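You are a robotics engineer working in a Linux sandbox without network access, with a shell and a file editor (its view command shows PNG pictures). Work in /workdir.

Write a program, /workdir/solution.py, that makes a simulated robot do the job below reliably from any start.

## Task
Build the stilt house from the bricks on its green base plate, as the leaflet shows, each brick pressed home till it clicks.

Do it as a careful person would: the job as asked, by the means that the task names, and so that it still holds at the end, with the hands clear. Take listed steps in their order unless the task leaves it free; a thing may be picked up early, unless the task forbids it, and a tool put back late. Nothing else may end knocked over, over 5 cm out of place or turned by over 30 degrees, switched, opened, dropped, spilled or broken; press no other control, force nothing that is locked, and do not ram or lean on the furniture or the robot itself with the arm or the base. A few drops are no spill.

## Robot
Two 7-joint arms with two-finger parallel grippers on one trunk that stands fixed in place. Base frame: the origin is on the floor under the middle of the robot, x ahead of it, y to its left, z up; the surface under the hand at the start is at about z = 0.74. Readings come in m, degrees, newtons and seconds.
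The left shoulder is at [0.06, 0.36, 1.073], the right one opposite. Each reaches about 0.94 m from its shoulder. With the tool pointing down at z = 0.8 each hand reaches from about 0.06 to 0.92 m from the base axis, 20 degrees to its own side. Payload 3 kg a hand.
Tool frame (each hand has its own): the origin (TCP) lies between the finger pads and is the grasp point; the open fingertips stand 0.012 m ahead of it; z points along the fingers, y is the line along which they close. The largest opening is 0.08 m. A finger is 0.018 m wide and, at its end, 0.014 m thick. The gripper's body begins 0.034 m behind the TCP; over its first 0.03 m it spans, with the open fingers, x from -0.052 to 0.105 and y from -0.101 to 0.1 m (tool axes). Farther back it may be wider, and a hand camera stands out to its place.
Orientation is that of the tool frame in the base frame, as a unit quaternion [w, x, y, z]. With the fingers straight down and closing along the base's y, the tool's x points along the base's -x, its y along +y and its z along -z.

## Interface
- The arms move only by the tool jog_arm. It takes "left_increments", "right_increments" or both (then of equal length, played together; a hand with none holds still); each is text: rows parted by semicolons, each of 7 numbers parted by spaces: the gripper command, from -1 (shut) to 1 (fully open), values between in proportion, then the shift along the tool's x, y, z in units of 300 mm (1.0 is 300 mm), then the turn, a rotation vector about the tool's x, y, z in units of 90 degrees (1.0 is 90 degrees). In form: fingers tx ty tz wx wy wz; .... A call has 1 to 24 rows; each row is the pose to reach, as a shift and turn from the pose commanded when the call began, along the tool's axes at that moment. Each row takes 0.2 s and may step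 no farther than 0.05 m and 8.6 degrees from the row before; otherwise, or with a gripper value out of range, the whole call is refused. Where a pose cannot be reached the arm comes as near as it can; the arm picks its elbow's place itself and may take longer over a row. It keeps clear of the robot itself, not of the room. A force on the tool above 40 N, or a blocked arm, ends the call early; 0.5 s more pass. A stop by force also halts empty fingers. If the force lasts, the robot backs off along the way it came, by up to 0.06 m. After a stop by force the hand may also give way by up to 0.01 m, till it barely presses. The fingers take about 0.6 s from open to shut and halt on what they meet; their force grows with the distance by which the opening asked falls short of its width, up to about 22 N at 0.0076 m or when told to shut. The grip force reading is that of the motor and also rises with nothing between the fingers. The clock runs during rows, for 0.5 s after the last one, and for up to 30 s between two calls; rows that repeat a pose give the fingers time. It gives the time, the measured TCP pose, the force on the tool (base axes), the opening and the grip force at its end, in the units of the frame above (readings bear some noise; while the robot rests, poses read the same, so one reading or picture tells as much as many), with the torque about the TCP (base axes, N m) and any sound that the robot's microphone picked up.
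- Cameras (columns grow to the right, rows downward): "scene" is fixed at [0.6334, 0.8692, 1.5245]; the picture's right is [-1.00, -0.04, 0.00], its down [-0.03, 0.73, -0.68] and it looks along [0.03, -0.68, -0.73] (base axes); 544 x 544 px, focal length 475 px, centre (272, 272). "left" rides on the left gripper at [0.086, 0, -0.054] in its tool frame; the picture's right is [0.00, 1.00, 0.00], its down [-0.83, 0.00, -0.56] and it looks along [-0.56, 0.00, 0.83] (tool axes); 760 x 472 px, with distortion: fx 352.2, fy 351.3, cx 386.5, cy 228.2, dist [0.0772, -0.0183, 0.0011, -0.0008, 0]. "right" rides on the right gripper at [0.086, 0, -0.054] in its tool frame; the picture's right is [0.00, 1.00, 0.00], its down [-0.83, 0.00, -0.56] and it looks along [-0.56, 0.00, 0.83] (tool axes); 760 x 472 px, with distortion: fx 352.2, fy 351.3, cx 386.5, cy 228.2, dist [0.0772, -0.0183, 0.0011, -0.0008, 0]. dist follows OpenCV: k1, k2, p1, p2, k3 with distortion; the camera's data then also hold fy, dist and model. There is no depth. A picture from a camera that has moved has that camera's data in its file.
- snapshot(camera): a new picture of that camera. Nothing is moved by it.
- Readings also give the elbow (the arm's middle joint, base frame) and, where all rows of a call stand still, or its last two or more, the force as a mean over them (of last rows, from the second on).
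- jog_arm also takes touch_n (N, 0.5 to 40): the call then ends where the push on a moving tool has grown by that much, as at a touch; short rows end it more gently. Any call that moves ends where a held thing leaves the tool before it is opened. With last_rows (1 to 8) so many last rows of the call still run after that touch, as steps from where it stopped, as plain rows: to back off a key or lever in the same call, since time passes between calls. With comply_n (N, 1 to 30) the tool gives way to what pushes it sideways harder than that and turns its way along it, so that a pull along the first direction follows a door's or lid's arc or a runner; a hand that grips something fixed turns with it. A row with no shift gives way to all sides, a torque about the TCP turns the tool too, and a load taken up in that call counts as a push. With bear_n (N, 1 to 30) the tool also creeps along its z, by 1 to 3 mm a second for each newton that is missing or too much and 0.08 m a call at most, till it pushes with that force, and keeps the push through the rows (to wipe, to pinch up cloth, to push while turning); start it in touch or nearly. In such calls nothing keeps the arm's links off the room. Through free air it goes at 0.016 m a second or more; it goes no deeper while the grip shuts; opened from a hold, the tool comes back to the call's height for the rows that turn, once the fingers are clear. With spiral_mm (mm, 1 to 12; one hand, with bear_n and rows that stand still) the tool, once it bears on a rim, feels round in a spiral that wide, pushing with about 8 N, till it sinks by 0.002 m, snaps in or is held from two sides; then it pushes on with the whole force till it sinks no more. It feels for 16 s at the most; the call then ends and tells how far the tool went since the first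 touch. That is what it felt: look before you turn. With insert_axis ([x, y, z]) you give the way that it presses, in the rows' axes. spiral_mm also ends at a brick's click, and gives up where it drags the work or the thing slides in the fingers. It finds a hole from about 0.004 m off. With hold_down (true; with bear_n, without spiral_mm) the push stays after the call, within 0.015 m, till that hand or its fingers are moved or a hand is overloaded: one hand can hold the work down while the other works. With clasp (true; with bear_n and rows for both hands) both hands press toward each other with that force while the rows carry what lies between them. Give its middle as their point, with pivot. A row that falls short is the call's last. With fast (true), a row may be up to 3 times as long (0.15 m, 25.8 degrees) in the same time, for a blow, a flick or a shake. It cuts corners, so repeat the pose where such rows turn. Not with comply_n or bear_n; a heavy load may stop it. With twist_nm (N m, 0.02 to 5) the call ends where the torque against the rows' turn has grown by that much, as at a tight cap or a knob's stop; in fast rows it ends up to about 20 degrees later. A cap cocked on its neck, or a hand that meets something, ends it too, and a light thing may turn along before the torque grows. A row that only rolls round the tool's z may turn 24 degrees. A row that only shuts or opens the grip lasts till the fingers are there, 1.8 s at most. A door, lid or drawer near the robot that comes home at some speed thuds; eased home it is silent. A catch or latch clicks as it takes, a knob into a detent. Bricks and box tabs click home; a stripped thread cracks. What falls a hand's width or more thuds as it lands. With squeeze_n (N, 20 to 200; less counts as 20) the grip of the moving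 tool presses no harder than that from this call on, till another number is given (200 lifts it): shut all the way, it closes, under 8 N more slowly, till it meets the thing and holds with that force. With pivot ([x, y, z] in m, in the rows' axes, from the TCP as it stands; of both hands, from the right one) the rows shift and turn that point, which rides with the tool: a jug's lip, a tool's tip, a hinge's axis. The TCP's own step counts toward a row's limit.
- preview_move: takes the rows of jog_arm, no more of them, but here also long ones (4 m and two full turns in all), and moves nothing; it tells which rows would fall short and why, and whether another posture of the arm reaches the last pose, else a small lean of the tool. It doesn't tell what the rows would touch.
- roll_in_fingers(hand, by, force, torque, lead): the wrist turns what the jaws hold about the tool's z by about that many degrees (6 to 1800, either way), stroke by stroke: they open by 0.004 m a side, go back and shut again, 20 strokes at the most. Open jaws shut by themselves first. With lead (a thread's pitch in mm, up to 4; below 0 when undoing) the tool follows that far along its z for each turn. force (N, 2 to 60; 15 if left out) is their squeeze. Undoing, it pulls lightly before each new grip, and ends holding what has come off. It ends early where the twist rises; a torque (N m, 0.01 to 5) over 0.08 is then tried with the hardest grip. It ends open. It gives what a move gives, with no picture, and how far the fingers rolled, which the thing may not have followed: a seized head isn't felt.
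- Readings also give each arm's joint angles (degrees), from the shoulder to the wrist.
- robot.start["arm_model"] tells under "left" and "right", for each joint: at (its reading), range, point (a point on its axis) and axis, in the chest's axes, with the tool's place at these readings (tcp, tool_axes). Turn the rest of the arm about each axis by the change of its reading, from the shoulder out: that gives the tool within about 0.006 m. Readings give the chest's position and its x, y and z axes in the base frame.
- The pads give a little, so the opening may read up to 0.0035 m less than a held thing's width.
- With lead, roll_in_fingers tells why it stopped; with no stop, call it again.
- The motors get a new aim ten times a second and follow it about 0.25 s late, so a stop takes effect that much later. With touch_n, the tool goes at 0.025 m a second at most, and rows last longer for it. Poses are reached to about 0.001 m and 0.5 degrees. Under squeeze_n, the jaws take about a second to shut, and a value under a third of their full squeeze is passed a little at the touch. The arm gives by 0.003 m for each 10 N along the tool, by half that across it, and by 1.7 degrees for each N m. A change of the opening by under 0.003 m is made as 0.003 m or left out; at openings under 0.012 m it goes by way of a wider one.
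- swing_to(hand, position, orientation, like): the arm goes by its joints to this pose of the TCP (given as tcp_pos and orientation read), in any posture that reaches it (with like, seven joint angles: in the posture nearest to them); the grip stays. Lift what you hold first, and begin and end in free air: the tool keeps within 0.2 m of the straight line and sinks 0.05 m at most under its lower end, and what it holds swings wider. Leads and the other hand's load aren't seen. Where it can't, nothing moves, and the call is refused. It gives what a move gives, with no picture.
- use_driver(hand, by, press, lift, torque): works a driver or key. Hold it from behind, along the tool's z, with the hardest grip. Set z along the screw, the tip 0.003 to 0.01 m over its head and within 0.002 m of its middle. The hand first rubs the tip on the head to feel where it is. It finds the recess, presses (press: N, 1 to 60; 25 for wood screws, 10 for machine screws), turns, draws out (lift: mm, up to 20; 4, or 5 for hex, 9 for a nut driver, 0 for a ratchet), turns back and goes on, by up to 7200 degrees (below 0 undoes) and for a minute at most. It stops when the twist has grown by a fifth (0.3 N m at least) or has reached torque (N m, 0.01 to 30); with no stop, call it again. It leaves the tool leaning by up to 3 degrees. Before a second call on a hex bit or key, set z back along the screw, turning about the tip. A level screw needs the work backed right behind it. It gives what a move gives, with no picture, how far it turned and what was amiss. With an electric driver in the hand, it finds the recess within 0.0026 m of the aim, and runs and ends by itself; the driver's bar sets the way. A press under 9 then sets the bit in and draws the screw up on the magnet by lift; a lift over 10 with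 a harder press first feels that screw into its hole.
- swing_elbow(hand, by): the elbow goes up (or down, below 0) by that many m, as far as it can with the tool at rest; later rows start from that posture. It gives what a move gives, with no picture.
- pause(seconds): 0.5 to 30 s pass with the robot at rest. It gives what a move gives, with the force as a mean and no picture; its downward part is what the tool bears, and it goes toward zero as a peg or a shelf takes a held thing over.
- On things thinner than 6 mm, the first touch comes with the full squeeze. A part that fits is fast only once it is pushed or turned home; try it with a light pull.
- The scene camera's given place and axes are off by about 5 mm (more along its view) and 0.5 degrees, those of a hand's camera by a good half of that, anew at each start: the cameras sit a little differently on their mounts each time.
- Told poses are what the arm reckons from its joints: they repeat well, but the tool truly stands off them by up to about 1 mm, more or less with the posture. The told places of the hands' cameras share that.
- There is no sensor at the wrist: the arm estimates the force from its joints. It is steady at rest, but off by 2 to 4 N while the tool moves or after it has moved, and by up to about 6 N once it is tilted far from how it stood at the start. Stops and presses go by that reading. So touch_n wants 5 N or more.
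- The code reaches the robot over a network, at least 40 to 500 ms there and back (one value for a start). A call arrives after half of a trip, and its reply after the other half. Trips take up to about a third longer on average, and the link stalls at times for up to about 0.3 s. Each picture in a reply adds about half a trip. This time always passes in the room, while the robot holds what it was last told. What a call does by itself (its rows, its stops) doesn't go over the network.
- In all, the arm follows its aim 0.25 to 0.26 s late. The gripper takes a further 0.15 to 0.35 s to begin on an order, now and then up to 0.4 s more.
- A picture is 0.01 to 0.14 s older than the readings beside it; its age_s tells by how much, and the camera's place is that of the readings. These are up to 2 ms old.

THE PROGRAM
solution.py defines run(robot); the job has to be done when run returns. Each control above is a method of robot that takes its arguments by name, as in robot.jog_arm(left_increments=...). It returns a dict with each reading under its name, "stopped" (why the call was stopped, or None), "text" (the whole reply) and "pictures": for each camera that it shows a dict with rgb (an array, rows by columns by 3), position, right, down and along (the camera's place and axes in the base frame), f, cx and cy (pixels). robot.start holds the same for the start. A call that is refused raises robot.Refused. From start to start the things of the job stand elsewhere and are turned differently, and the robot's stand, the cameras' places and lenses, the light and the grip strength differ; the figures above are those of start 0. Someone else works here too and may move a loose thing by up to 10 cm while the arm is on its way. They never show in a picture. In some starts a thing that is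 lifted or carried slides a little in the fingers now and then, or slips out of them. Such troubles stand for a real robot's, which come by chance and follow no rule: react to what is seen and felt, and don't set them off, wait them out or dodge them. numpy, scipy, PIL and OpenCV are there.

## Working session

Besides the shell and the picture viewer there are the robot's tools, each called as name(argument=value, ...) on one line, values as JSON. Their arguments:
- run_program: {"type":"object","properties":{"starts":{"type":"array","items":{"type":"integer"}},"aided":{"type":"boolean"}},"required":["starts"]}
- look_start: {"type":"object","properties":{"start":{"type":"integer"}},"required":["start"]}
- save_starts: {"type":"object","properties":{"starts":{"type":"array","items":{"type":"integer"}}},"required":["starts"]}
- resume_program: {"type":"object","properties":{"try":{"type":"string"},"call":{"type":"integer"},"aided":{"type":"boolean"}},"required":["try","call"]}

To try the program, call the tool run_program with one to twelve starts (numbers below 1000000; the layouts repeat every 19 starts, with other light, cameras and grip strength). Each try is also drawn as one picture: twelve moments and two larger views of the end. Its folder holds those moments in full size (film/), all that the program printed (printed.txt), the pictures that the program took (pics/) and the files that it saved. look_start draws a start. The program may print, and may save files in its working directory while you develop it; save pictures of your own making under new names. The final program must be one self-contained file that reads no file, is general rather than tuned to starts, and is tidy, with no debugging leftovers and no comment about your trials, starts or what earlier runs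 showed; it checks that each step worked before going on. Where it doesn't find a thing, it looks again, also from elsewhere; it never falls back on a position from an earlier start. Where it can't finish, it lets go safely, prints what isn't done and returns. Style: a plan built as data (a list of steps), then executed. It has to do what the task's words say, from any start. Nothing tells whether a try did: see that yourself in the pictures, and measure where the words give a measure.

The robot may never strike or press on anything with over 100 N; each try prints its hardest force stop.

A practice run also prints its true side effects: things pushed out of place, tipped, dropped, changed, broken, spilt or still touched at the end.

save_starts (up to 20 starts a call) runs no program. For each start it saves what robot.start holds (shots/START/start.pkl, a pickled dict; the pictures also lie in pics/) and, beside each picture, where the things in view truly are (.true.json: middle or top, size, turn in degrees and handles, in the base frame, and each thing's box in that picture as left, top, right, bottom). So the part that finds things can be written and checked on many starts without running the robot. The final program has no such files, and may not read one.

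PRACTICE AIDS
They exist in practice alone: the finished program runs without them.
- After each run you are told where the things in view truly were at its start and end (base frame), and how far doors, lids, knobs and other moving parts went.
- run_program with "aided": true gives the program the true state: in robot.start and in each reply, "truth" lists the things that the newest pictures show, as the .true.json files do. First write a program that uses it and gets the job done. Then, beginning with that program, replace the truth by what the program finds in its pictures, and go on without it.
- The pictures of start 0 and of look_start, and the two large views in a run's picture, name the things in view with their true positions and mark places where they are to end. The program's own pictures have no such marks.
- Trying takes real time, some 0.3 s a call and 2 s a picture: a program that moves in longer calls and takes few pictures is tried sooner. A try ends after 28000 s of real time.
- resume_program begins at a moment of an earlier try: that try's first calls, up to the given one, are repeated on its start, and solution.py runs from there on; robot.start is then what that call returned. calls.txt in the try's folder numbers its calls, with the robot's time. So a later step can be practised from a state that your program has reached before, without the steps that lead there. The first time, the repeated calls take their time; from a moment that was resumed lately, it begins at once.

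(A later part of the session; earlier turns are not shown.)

View /workdir/tmp/m.png

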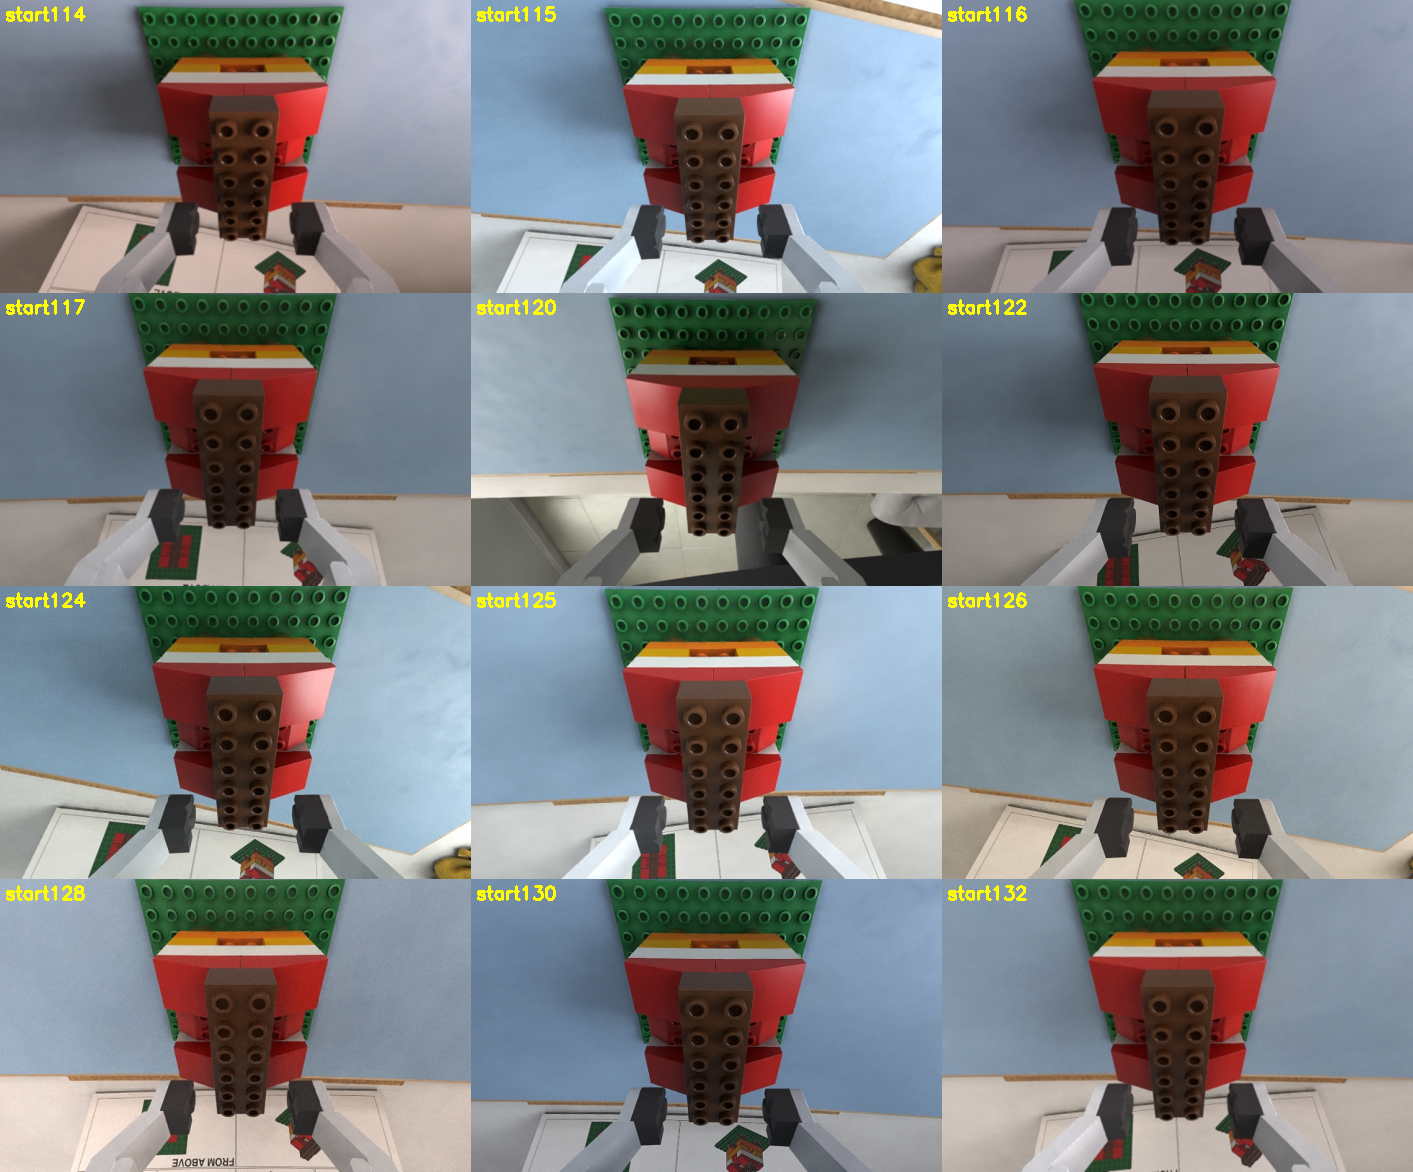

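View /workdir/runs/031_start124/film.png

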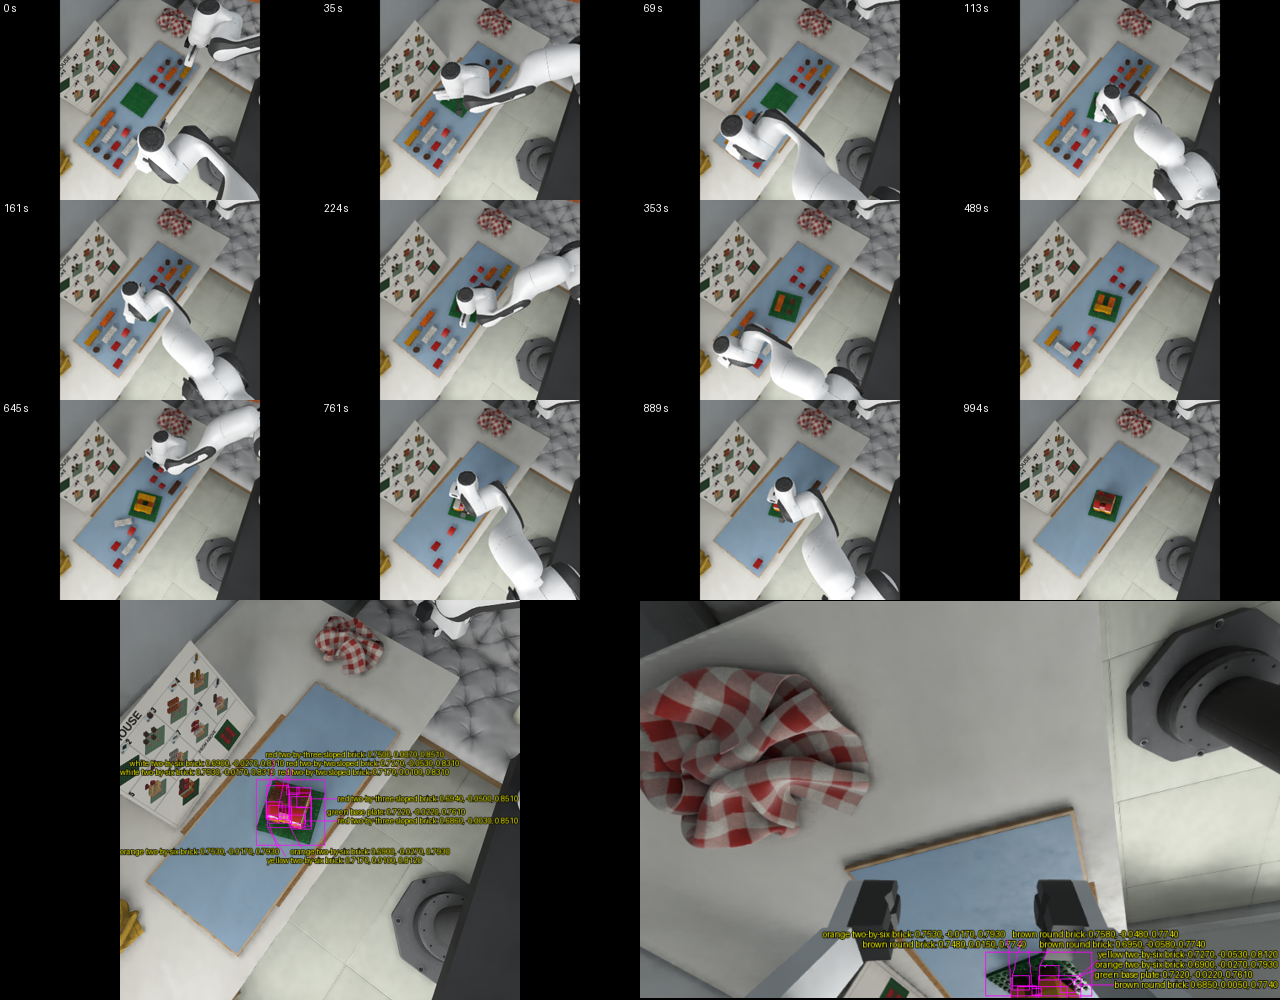

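run_program(starts=[118,119,121,123,127,129,131])

```text
start 118: the program ran to its end; ended at 1175 s after 631 calls; force stops 0; side effects: none; picture: runs/032_start118/film.png
truly, at the start (base frame, m): green base plate middle [0.76, 0.122, 0.759], turned -89.0 degrees; brown round brick middle [0.697, -0.221, 0.766], turned 87.0 degrees; brown round brick middle [0.773, 0.48, 0.766], turned -92.0 degrees; brown round brick middle [0.705, 0.475, 0.766], turned -91.0 degrees; brown round brick middle [0.759, -0.175, 0.766], turned -89.0 degrees; orange two-by-six brick middle [0.835, 0.317, 0.766], turned 91.0 degrees; orange two-by-six brick middle [0.698, -0.12, 0.766], turned -92.0 degrees; yellow two-by-six brick middle [0.834, 0.443, 0.766], turned -89.0 degrees; yellow two-by-six brick middle [0.632, -0.187, 0.766], turned 91.0 degrees; red two-by-two sloped brick middle [0.766, -0.109, 0.766], turned 86.0 degrees; red two-by-two sloped brick middle [0.698, -0.027, 0.766], turned -91.0 degrees; white two-by-six brick middle [0.768, 0.378, 0.766], turned -89.0 degrees; white two-by-six brick middle [0.637, 0.366, 0.766], turned -91.0 degrees; red two-by-three sloped brick middle [0.701, 0.406, 0.766], turned -89.0 degrees; red two-by-three sloped brick middle [0.703, 0.32, 0.766], turned 92.0 degrees; red two-by-three sloped brick middle [0.636, 0.468, 0.766], turned -87.0 degrees
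truly, at the end (base frame, m): green base plate middle [0.767, 0.121, 0.759], turned -88.0 degrees; brown round brick middle [0.736, 0.088, 0.772], turned 92.0 degrees; brown round brick middle [0.798, 0.154, 0.772], turned -88.0 degrees; brown round brick middle [0.734, 0.152, 0.772], turned -88.0 degrees; orange two-by-six brick middle [0.799, 0.122, 0.791], turned 92.0 degrees; orange two-by-six brick middle [0.735, 0.12, 0.791], turned -88.0 degrees; yellow two-by-six brick middle [0.766, 0.153, 0.81], turned -178.0 degrees; yellow two-by-six brick middle [0.768, 0.089, 0.811], turned -178.0 degrees; red two-by-two sloped brick middle [0.766, 0.153, 0.83], turned 92.0 degrees; red two-by-two sloped brick middle [0.768, 0.089, 0.83], turned -88.0 degrees; white two-by-six brick middle [0.799, 0.122, 0.83], turned -88.0 degrees; white two-by-six brick middle [0.735, 0.12, 0.83], turned -88.0 degrees; red two-by-three sloped brick middle [0.799, 0.098, 0.849], turned -88.0 degrees; red two-by-three sloped brick middle [0.798, 0.146, 0.849], turned 92.0 degrees; red two-by-three sloped brick middle [0.734, 0.144, 0.849], turned 92.0 degrees; red two-by-three sloped brick middle [0.735, 0.096, 0.849], turned -88.0 degrees
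Looking again: something has come in the way of the orange two-by-six brick.
The stilt house is built.

start 119: the program ran to its end; ended at 950 s after 616 calls; force stops 0; side effects: none; picture: runs/032_start119/film.png
truly, at the start (base frame, m): green base plate middle [0.735, 0.185, 0.758], turned -83.0 degrees; brown round brick middle [0.709, -0.164, 0.765], turned 93.0 degrees; brown round brick middle [0.711, 0.542, 0.765], turned -86.0 degrees; brown round brick middle [0.643, 0.53, 0.765], turned -85.0 degrees; brown round brick middle [0.765, -0.111, 0.765], turned -83.0 degrees; orange two-by-six brick middle [0.789, 0.386, 0.765], turned 97.0 degrees; orange two-by-six brick middle [0.699, -0.063, 0.765], turned -86.0 degrees; yellow two-by-six brick middle [0.775, 0.511, 0.765], turned -83.0 degrees; yellow two-by-six brick middle [0.64, -0.136, 0.765], turned 97.0 degrees; red two-by-two sloped brick middle [0.765, -0.045, 0.765], turned 92.0 degrees; red two-by-two sloped brick middle [0.688, 0.03, 0.765], turned -85.0 degrees; white two-by-six brick middle [0.716, 0.439, 0.765], turned -83.0 degrees; white two-by-six brick middle [0.587, 0.414, 0.765], turned -85.0 degrees; red two-by-three sloped brick middle [0.647, 0.46, 0.765], turned -83.0 degrees; red two-by-three sloped brick middle [0.657, 0.375, 0.765], turned 98.0 degrees; red two-by-three sloped brick middle [0.575, 0.515, 0.765], turned -81.0 degrees
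truly, at the end (base frame, m): green base plate middle [0.736, 0.185, 0.758], turned -82.0 degrees; brown round brick middle [0.708, 0.149, 0.771], turned 98.0 degrees; brown round brick middle [0.7, 0.212, 0.771], turned -82.0 degrees; orange two-by-six brick middle [0.704, 0.181, 0.79], turned 98.0 degrees; yellow two-by-six brick middle [0.731, 0.217, 0.81], turned -172.0 degrees; yellow two-by-six brick middle [0.74, 0.153, 0.81], turned -172.0 degrees; red two-by-two sloped brick middle [0.74, 0.153, 0.829], turned -82.0 degrees; red two-by-two sloped brick middle [0.731, 0.217, 0.829], turned 98.0 degrees; white two-by-six brick middle [0.767, 0.189, 0.829], turned -82.0 degrees; white two-by-six brick middle [0.704, 0.181, 0.829], turned -82.0 degrees; red two-by-three sloped brick middle [0.771, 0.166, 0.848], turned -82.0 degrees; red two-by-three sloped brick middle [0.764, 0.213, 0.848], turned 98.0 degrees; red two-by-three sloped brick middle [0.701, 0.204, 0.848], turned 98.0 degrees; red two-by-three sloped brick middle [0.707, 0.157, 0.848], turned -82.0 degrees; brown two-by-six brick middle [0.736, 0.185, 0.867], turned -172.0 degrees; yellow t-shirt middle [0.845, 0.766, 0.774], its own corners (two of the hem, then the upper outer ends) [[0.857, 0.688, 0.744], [0.842, 0.759, 0.743], [0.938, 0.824, 0.743], [0.774, 0.704, 0.743]], the middle of its top edge [0.859, 0.852, 0.747], 21% lying open
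Looking again: the orange two-by-six brick is not where it was.
Looking again: the red two-by-three sloped brick slipped out of the fingers.
The stilt house is built.

start 121: the program ran to its end; ended at 748 s after 535 calls; force stops 0; side effects: none; picture: runs/032_start121/film.png
truly, at the start (base frame, m): green base plate middle [0.721, 0.285, 0.756], turned -76.0 degrees; brown round brick middle [0.737, -0.064, 0.762], turned 100.0 degrees; brown round brick middle [0.654, 0.637, 0.762], turned -80.0 degrees; brown round brick middle [0.588, 0.616, 0.762], turned -78.0 degrees; brown round brick middle [0.787, -0.005, 0.762], turned -76.0 degrees; orange two-by-six brick middle [0.751, 0.492, 0.762], turned 104.0 degrees; orange two-by-six brick middle [0.715, 0.035, 0.762], turned -79.0 degrees; yellow two-by-six brick middle [0.721, 0.614, 0.762], turned -76.0 degrees; yellow two-by-six brick middle [0.666, -0.045, 0.762], turned 104.0 degrees; red two-by-two sloped brick middle [0.779, 0.061, 0.762], turned 99.0 degrees; red two-by-two sloped brick middle [0.694, 0.126, 0.762], turned -78.0 degrees; white two-by-six brick middle [0.671, 0.536, 0.762], turned -76.0 degrees; white two-by-six brick middle [0.547, 0.495, 0.762], turned -78.0 degrees; red two-by-three sloped brick middle [0.6, 0.548, 0.762], turned -76.0 degrees; red two-by-three sloped brick middle [0.621, 0.465, 0.762], turned 105.0 degrees; red two-by-three sloped brick middle [0.523, 0.594, 0.762], turned -74.0 degrees
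truly, at the end (base frame, m): green base plate middle [0.722, 0.286, 0.756], turned -76.0 degrees; brown round brick middle [0.699, 0.247, 0.769], turned 104.0 degrees; brown round brick middle [0.761, 0.263, 0.769], turned -76.0 degrees; brown round brick middle [0.683, 0.309, 0.769], turned -76.0 degrees; orange two-by-six brick middle [0.753, 0.294, 0.788], turned 104.0 degrees; orange two-by-six brick middle [0.691, 0.278, 0.788], turned -76.0 degrees; yellow two-by-six brick middle [0.714, 0.317, 0.807], turned -166.0 degrees; yellow two-by-six brick middle [0.73, 0.255, 0.807], turned -166.0 degrees; red two-by-two sloped brick middle [0.715, 0.317, 0.826], turned 104.0 degrees; red two-by-two sloped brick middle [0.73, 0.255, 0.826], turned -76.0 degrees; white two-by-six brick middle [0.753, 0.294, 0.826], turned -76.0 degrees; white two-by-six brick middle [0.691, 0.278, 0.826], turned -76.0 degrees; red two-by-three sloped brick middle [0.759, 0.271, 0.845], turned -76.0 degrees; red two-by-three sloped brick middle [0.748, 0.318, 0.845], turned 104.0 degrees; red two-by-three sloped brick middle [0.686, 0.302, 0.845], turned 104.0 degrees; red two-by-three sloped brick middle [0.697, 0.255, 0.845], turned -76.0 degrees
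The stilt house is built.

start 123: the program ran to its end; ended at 1091 s after 572 calls; force stops 1, the hardest at 40 N; side effects: none; picture: runs/032_start123/film.png
truly, at the start (base frame, m): green base plate middle [0.751, 0.248, 0.76], turned -79.0 degrees; brown round brick middle [0.749, -0.101, 0.766], turned 97.0 degrees; brown round brick middle [0.702, 0.603, 0.766], turned -83.0 degrees; brown round brick middle [0.636, 0.586, 0.766], turned -81.0 degrees; brown round brick middle [0.802, -0.045, 0.766], turned -79.0 degrees; orange two-by-six brick middle [0.792, 0.453, 0.766], turned 101.0 degrees; orange two-by-six brick middle [0.732, -0.002, 0.766], turned -82.0 degrees; yellow two-by-six brick middle [0.768, 0.576, 0.766], turned -79.0 degrees; yellow two-by-six brick middle [0.678, -0.078, 0.766], turned 101.0 degrees; red two-by-two sloped brick middle [0.797, 0.021, 0.766], turned 96.0 degrees; red two-by-two sloped brick middle [0.716, 0.091, 0.766], turned -81.0 degrees; white two-by-six brick middle [0.714, 0.501, 0.766], turned -79.0 degrees; white two-by-six brick middle [0.588, 0.467, 0.766], turned -81.0 degrees; red two-by-three sloped brick middle [0.644, 0.517, 0.766], turned -79.0 degrees; red two-by-three sloped brick middle [0.661, 0.433, 0.766], turned 102.0 degrees; red two-by-three sloped brick middle [0.569, 0.567, 0.766], turned -77.0 degrees
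truly, at the end (base frame, m): green base plate middle [0.751, 0.249, 0.76], turned -79.0 degrees; brown round brick middle [0.714, 0.274, 0.773], turned 101.0 degrees; brown round brick middle [0.789, 0.223, 0.773], turned -169.0 degrees; brown round brick middle [0.726, 0.211, 0.773], turned -79.0 degrees; orange two-by-six brick middle [0.783, 0.255, 0.792], turned 101.0 degrees; orange two-by-six brick middle [0.72, 0.242, 0.792], turned -79.0 degrees; yellow two-by-six brick middle [0.745, 0.28, 0.811], turned -169.0 degrees; yellow two-by-six brick middle [0.757, 0.217, 0.811], turned -169.0 degrees; red two-by-two sloped brick middle [0.757, 0.217, 0.83], turned -79.0 degrees; red two-by-two sloped brick middle [0.745, 0.28, 0.83], turned 101.0 degrees; white two-by-six brick middle [0.783, 0.255, 0.83], turned -79.0 degrees; white two-by-six brick middle [0.72, 0.242, 0.83], turned -79.0 degrees; red two-by-three sloped brick middle [0.787, 0.231, 0.85], turned -79.0 degrees; red two-by-three sloped brick middle [0.778, 0.278, 0.85], turned 101.0 degrees; red two-by-three sloped brick middle [0.715, 0.266, 0.85], turned 101.0 degrees; red two-by-three sloped brick middle [0.725, 0.219, 0.85], turned -79.0 degrees
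Looking again: the brown round brick slipped out of the fingers.
The stilt house is built.

start 127: the program ran to its end; ended at 765 s after 546 calls; force stops 1, the hardest at 40 N; side effects: none; picture: runs/032_start127/film.png
truly, at the start (base frame, m): green base plate middle [0.715, 0.211, 0.756], turned -82.0 degrees; brown round brick middle [0.694, -0.138, 0.762], turned 94.0 degrees; brown round brick middle [0.685, 0.568, 0.762], turned -86.0 degrees; brown round brick middle [0.618, 0.554, 0.762], turned -84.0 degrees; brown round brick middle [0.75, -0.084, 0.762], turned -82.0 degrees; orange two-by-six brick middle [0.766, 0.413, 0.762], turned 98.0 degrees; orange two-by-six brick middle [0.683, -0.037, 0.762], turned -85.0 degrees; yellow two-by-six brick middle [0.75, 0.538, 0.762], turned -82.0 degrees; yellow two-by-six brick middle [0.625, -0.111, 0.762], turned 98.0 degrees; red two-by-two sloped brick middle [0.749, -0.018, 0.762], turned 93.0 degrees; red two-by-two sloped brick middle [0.671, 0.056, 0.762], turned -84.0 degrees; white two-by-six brick middle [0.692, 0.465, 0.762], turned -82.0 degrees; white two-by-six brick middle [0.564, 0.438, 0.762], turned -84.0 degrees; red two-by-three sloped brick middle [0.622, 0.485, 0.762], turned -82.0 degrees; red two-by-three sloped brick middle [0.634, 0.4, 0.762], turned 99.0 degrees; red two-by-three sloped brick middle [0.55, 0.539, 0.762], turned -80.0 degrees
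truly, at the end (base frame, m): green base plate middle [0.717, 0.208, 0.756], turned -83.0 degrees; brown round brick middle [0.69, 0.172, 0.769], turned 97.0 degrees; brown round brick middle [0.682, 0.235, 0.769], turned -83.0 degrees; orange two-by-six brick middle [0.686, 0.204, 0.788], turned -83.0 degrees; yellow two-by-six brick middle [0.713, 0.239, 0.807], turned -173.0 degrees; yellow two-by-six brick middle [0.721, 0.176, 0.807], turned -173.0 degrees; red two-by-two sloped brick middle [0.713, 0.239, 0.826], turned 98.0 degrees; red two-by-two sloped brick middle [0.722, 0.176, 0.826], turned -83.0 degrees; white two-by-six brick middle [0.749, 0.212, 0.826], turned -83.0 degrees; white two-by-six brick middle [0.686, 0.204, 0.826], turned -83.0 degrees; red two-by-three sloped brick middle [0.752, 0.188, 0.846], turned -83.0 degrees; red two-by-three sloped brick middle [0.746, 0.236, 0.846], turned 97.0 degrees; red two-by-three sloped brick middle [0.683, 0.227, 0.846], turned 97.0 degrees; red two-by-three sloped brick middle [0.689, 0.18, 0.846], turned -83.0 degrees; brown two-by-six brick middle [0.717, 0.208, 0.865], turned -173.0 degrees; yellow t-shirt middle [0.816, 0.794, 0.772], its own corners (two of the hem, then the upper outer ends) [[0.829, 0.716, 0.741], [0.812, 0.787, 0.741], [0.908, 0.854, 0.741], [0.745, 0.731, 0.741]], the middle of its top edge [0.829, 0.88, 0.745], 21% lying open
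The stilt house is built.

start 129: the program ran to its end; ended at 958 s after 560 calls; force stops 0; side effects: none; picture: runs/032_start129/film.png
truly, at the start (base frame, m): green base plate middle [0.757, 0.137, 0.756], turned -89.0 degrees; brown round brick middle [0.698, -0.207, 0.762], turned 88.0 degrees; brown round brick middle [0.767, 0.495, 0.762], turned -92.0 degrees; brown round brick middle [0.698, 0.489, 0.762], turned -90.0 degrees; brown round brick middle [0.759, -0.16, 0.762], turned -88.0 degrees; orange two-by-six brick middle [0.831, 0.332, 0.762], turned 92.0 degrees; orange two-by-six brick middle [0.698, -0.106, 0.762], turned -91.0 degrees; yellow two-by-six brick middle [0.828, 0.458, 0.762], turned -89.0 degrees; yellow two-by-six brick middle [0.632, -0.173, 0.762], turned 91.0 degrees; red two-by-two sloped brick middle [0.765, -0.094, 0.762], turned 86.0 degrees; red two-by-two sloped brick middle [0.696, -0.013, 0.762], turned -90.0 degrees; white two-by-six brick middle [0.762, 0.392, 0.762], turned -88.0 degrees; white two-by-six brick middle [0.632, 0.379, 0.762], turned -91.0 degrees; red two-by-three sloped brick middle [0.696, 0.42, 0.762], turned -88.0 degrees; red two-by-three sloped brick middle [0.698, 0.334, 0.762], turned 93.0 degrees; red two-by-three sloped brick middle [0.63, 0.481, 0.762], turned -87.0 degrees
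truly, at the end (base frame, m): green base plate middle [0.755, 0.137, 0.756], turned -86.0 degrees; brown round brick middle [0.726, 0.103, 0.769], turned 94.0 degrees; brown round brick middle [0.785, 0.171, 0.769], turned -86.0 degrees; brown round brick middle [0.722, 0.167, 0.769], turned -86.0 degrees; orange two-by-six brick middle [0.787, 0.139, 0.788], turned 94.0 degrees; orange two-by-six brick middle [0.724, 0.135, 0.788], turned -86.0 degrees; yellow two-by-six brick middle [0.753, 0.169, 0.807], turned -176.0 degrees; yellow two-by-six brick middle [0.757, 0.105, 0.807], turned -176.0 degrees; red two-by-two sloped brick middle [0.757, 0.105, 0.826], turned -86.0 degrees; red two-by-two sloped brick middle [0.753, 0.169, 0.826], turned 94.0 degrees; white two-by-six brick middle [0.787, 0.139, 0.826], turned -86.0 degrees; white two-by-six brick middle [0.724, 0.135, 0.826], turned -86.0 degrees; red two-by-three sloped brick middle [0.789, 0.115, 0.846], turned -86.0 degrees; red two-by-three sloped brick middle [0.786, 0.163, 0.846], turned 94.0 degrees; red two-by-three sloped brick middle [0.722, 0.159, 0.845], turned 94.0 degrees; red two-by-three sloped brick middle [0.725, 0.111, 0.845], turned -86.0 degrees
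The stilt house is built.

start 131: the program ran to its end; ended at 989 s after 575 calls; force stops 0; side effects: none; picture: runs/032_start131/film.png
truly, at the start (base frame, m): green base plate middle [0.737, 0.277, 0.752], turned -77.0 degrees; brown round brick middle [0.748, -0.072, 0.758], turned 100.0 degrees; brown round brick middle [0.676, 0.63, 0.758], turned -80.0 degrees; brown round brick middle [0.61, 0.611, 0.758], turned -79.0 degrees; brown round brick middle [0.799, -0.013, 0.758], turned -77.0 degrees; orange two-by-six brick middle [0.77, 0.483, 0.758], turned 103.0 degrees; orange two-by-six brick middle [0.728, 0.027, 0.758], turned -79.0 degrees; yellow two-by-six brick middle [0.743, 0.606, 0.758], turned -77.0 degrees; yellow two-by-six brick middle [0.677, -0.052, 0.758], turned 103.0 degrees; red two-by-two sloped brick middle [0.792, 0.053, 0.758], turned 98.0 degrees; red two-by-two sloped brick middle [0.708, 0.119, 0.758], turned -79.0 degrees; white two-by-six brick middle [0.691, 0.529, 0.758], turned -77.0 degrees; white two-by-six brick middle [0.566, 0.49, 0.758], turned -79.0 degrees; red two-by-three sloped brick middle [0.621, 0.542, 0.758], turned -77.0 degrees; red two-by-three sloped brick middle [0.64, 0.459, 0.758], turned 105.0 degrees; red two-by-three sloped brick middle [0.544, 0.589, 0.758], turned -75.0 degrees
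truly, at the end (base frame, m): green base plate middle [0.739, 0.278, 0.752], turned -77.0 degrees; brown round brick middle [0.701, 0.302, 0.765], turned 103.0 degrees; brown round brick middle [0.778, 0.254, 0.765], turned -77.0 degrees; brown round brick middle [0.715, 0.24, 0.765], turned -77.0 degrees; orange two-by-six brick middle [0.771, 0.285, 0.784], turned 103.0 degrees; orange two-by-six brick middle [0.708, 0.271, 0.784], turned -77.0 degrees; yellow two-by-six brick middle [0.732, 0.31, 0.803], turned -167.0 degrees; yellow two-by-six brick middle [0.747, 0.247, 0.803], turned -167.0 degrees; red two-by-two sloped brick middle [0.747, 0.247, 0.822], turned -77.0 degrees; red two-by-two sloped brick middle [0.732, 0.31, 0.822], turned 103.0 degrees; white two-by-six brick middle [0.771, 0.285, 0.822], turned -77.0 degrees; white two-by-six brick middle [0.708, 0.271, 0.822], turned -77.0 degrees; red two-by-three sloped brick middle [0.776, 0.262, 0.841], turned -77.0 degrees; red two-by-three sloped brick middle [0.765, 0.309, 0.841], turned 103.0 degrees; red two-by-three sloped brick middle [0.703, 0.295, 0.841], turned 103.0 degrees; red two-by-three sloped brick middle [0.714, 0.248, 0.841], turned -77.0 degrees
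The stilt house is built.
```

```bash
cd /workdir && md5sum solution.py solution_clean1.py && python3 - <<'E'
import cv2,glob,numpy as np
ims=[]
for d in sorted(glob.glob('runs/032_*')):
    f=sorted(glob.glob(d+'/pics/*.png'),key=lambda f:int(f.split('/')[-1].split('_')[0]))[-1]
    a=cv2.resize(cv2.imread(f),(464,288),interpolation=cv2.INTER_AREA); cv2.putText(a,d[9:],(5,20),0,.6,(0,255,255),2)
    b=cv2.resize(cv2.imread(sorted(glob.glob(d+'/film/*.png'))[-1]),(288,288),interpolation=cv2.INTER_AREA)
    ims.append(np.hstack([a,b]))
ims.append(0*ims[0])
cv2.imwrite('tmp/m.png',np.vstack([np.hstack(ims[i:i+2]) for i in (0,2,4,6)]))
E
grep -H -v "is built" runs/03[12]_*/printed.txt; grep -l "is built" runs/03[12]_*/printed.txt | wc -l
```

```text
169f5b766489311433eee79101ca0312  solution.py
169f5b766489311433eee79101ca0312  solution_clean1.py
runs/031_start114/printed.txt:Looking again: the brown round brick is not where it was.
runs/031_start116/printed.txt:Looking again: the brown round brick is not where it was.
runs/031_start116/printed.txt:Looking again: the red two-by-three sloped brick slipped out of the fingers.
runs/031_start122/printed.txt:Looking again: the brown round brick is not where it was.
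runs/031_start124/printed.txt:Looking again: the yellow two-by-six brick slipped out of the fingers.
runs/031_start124/printed.txt:Looking again: the brown two-by-six brick slipped out of the fingers.
runs/031_start132/printed.txt:Looking again: the brown round brick is not where it was.
runs/032_start118/printed.txt:Looking again: something has come in the way of the orange two-by-six brick.
runs/032_start119/printed.txt:Looking again: the orange two-by-six brick is not where it was.
runs/032_start119/printed.txt:Looking again: the red two-by-three sloped brick slipped out of the fingers.
runs/032_start123/printed.txt:Looking again: the brown round brick slipped out of the fingers.
19
```

View /workdir/tmp/m.png

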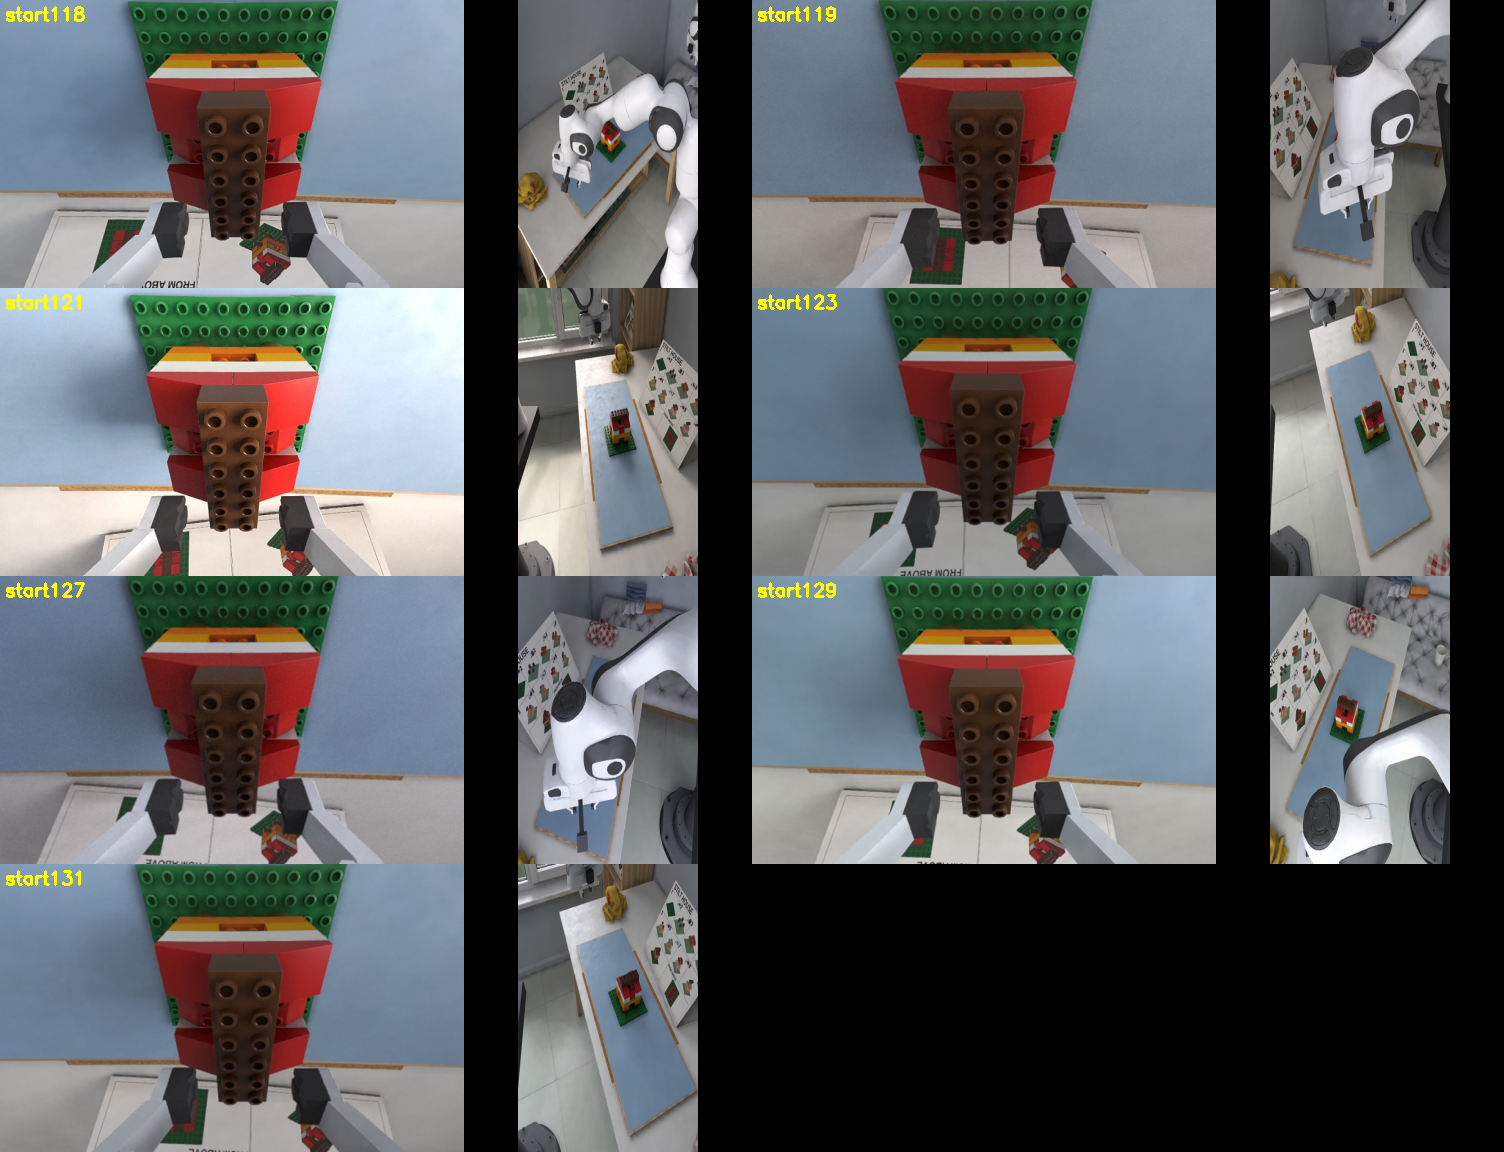

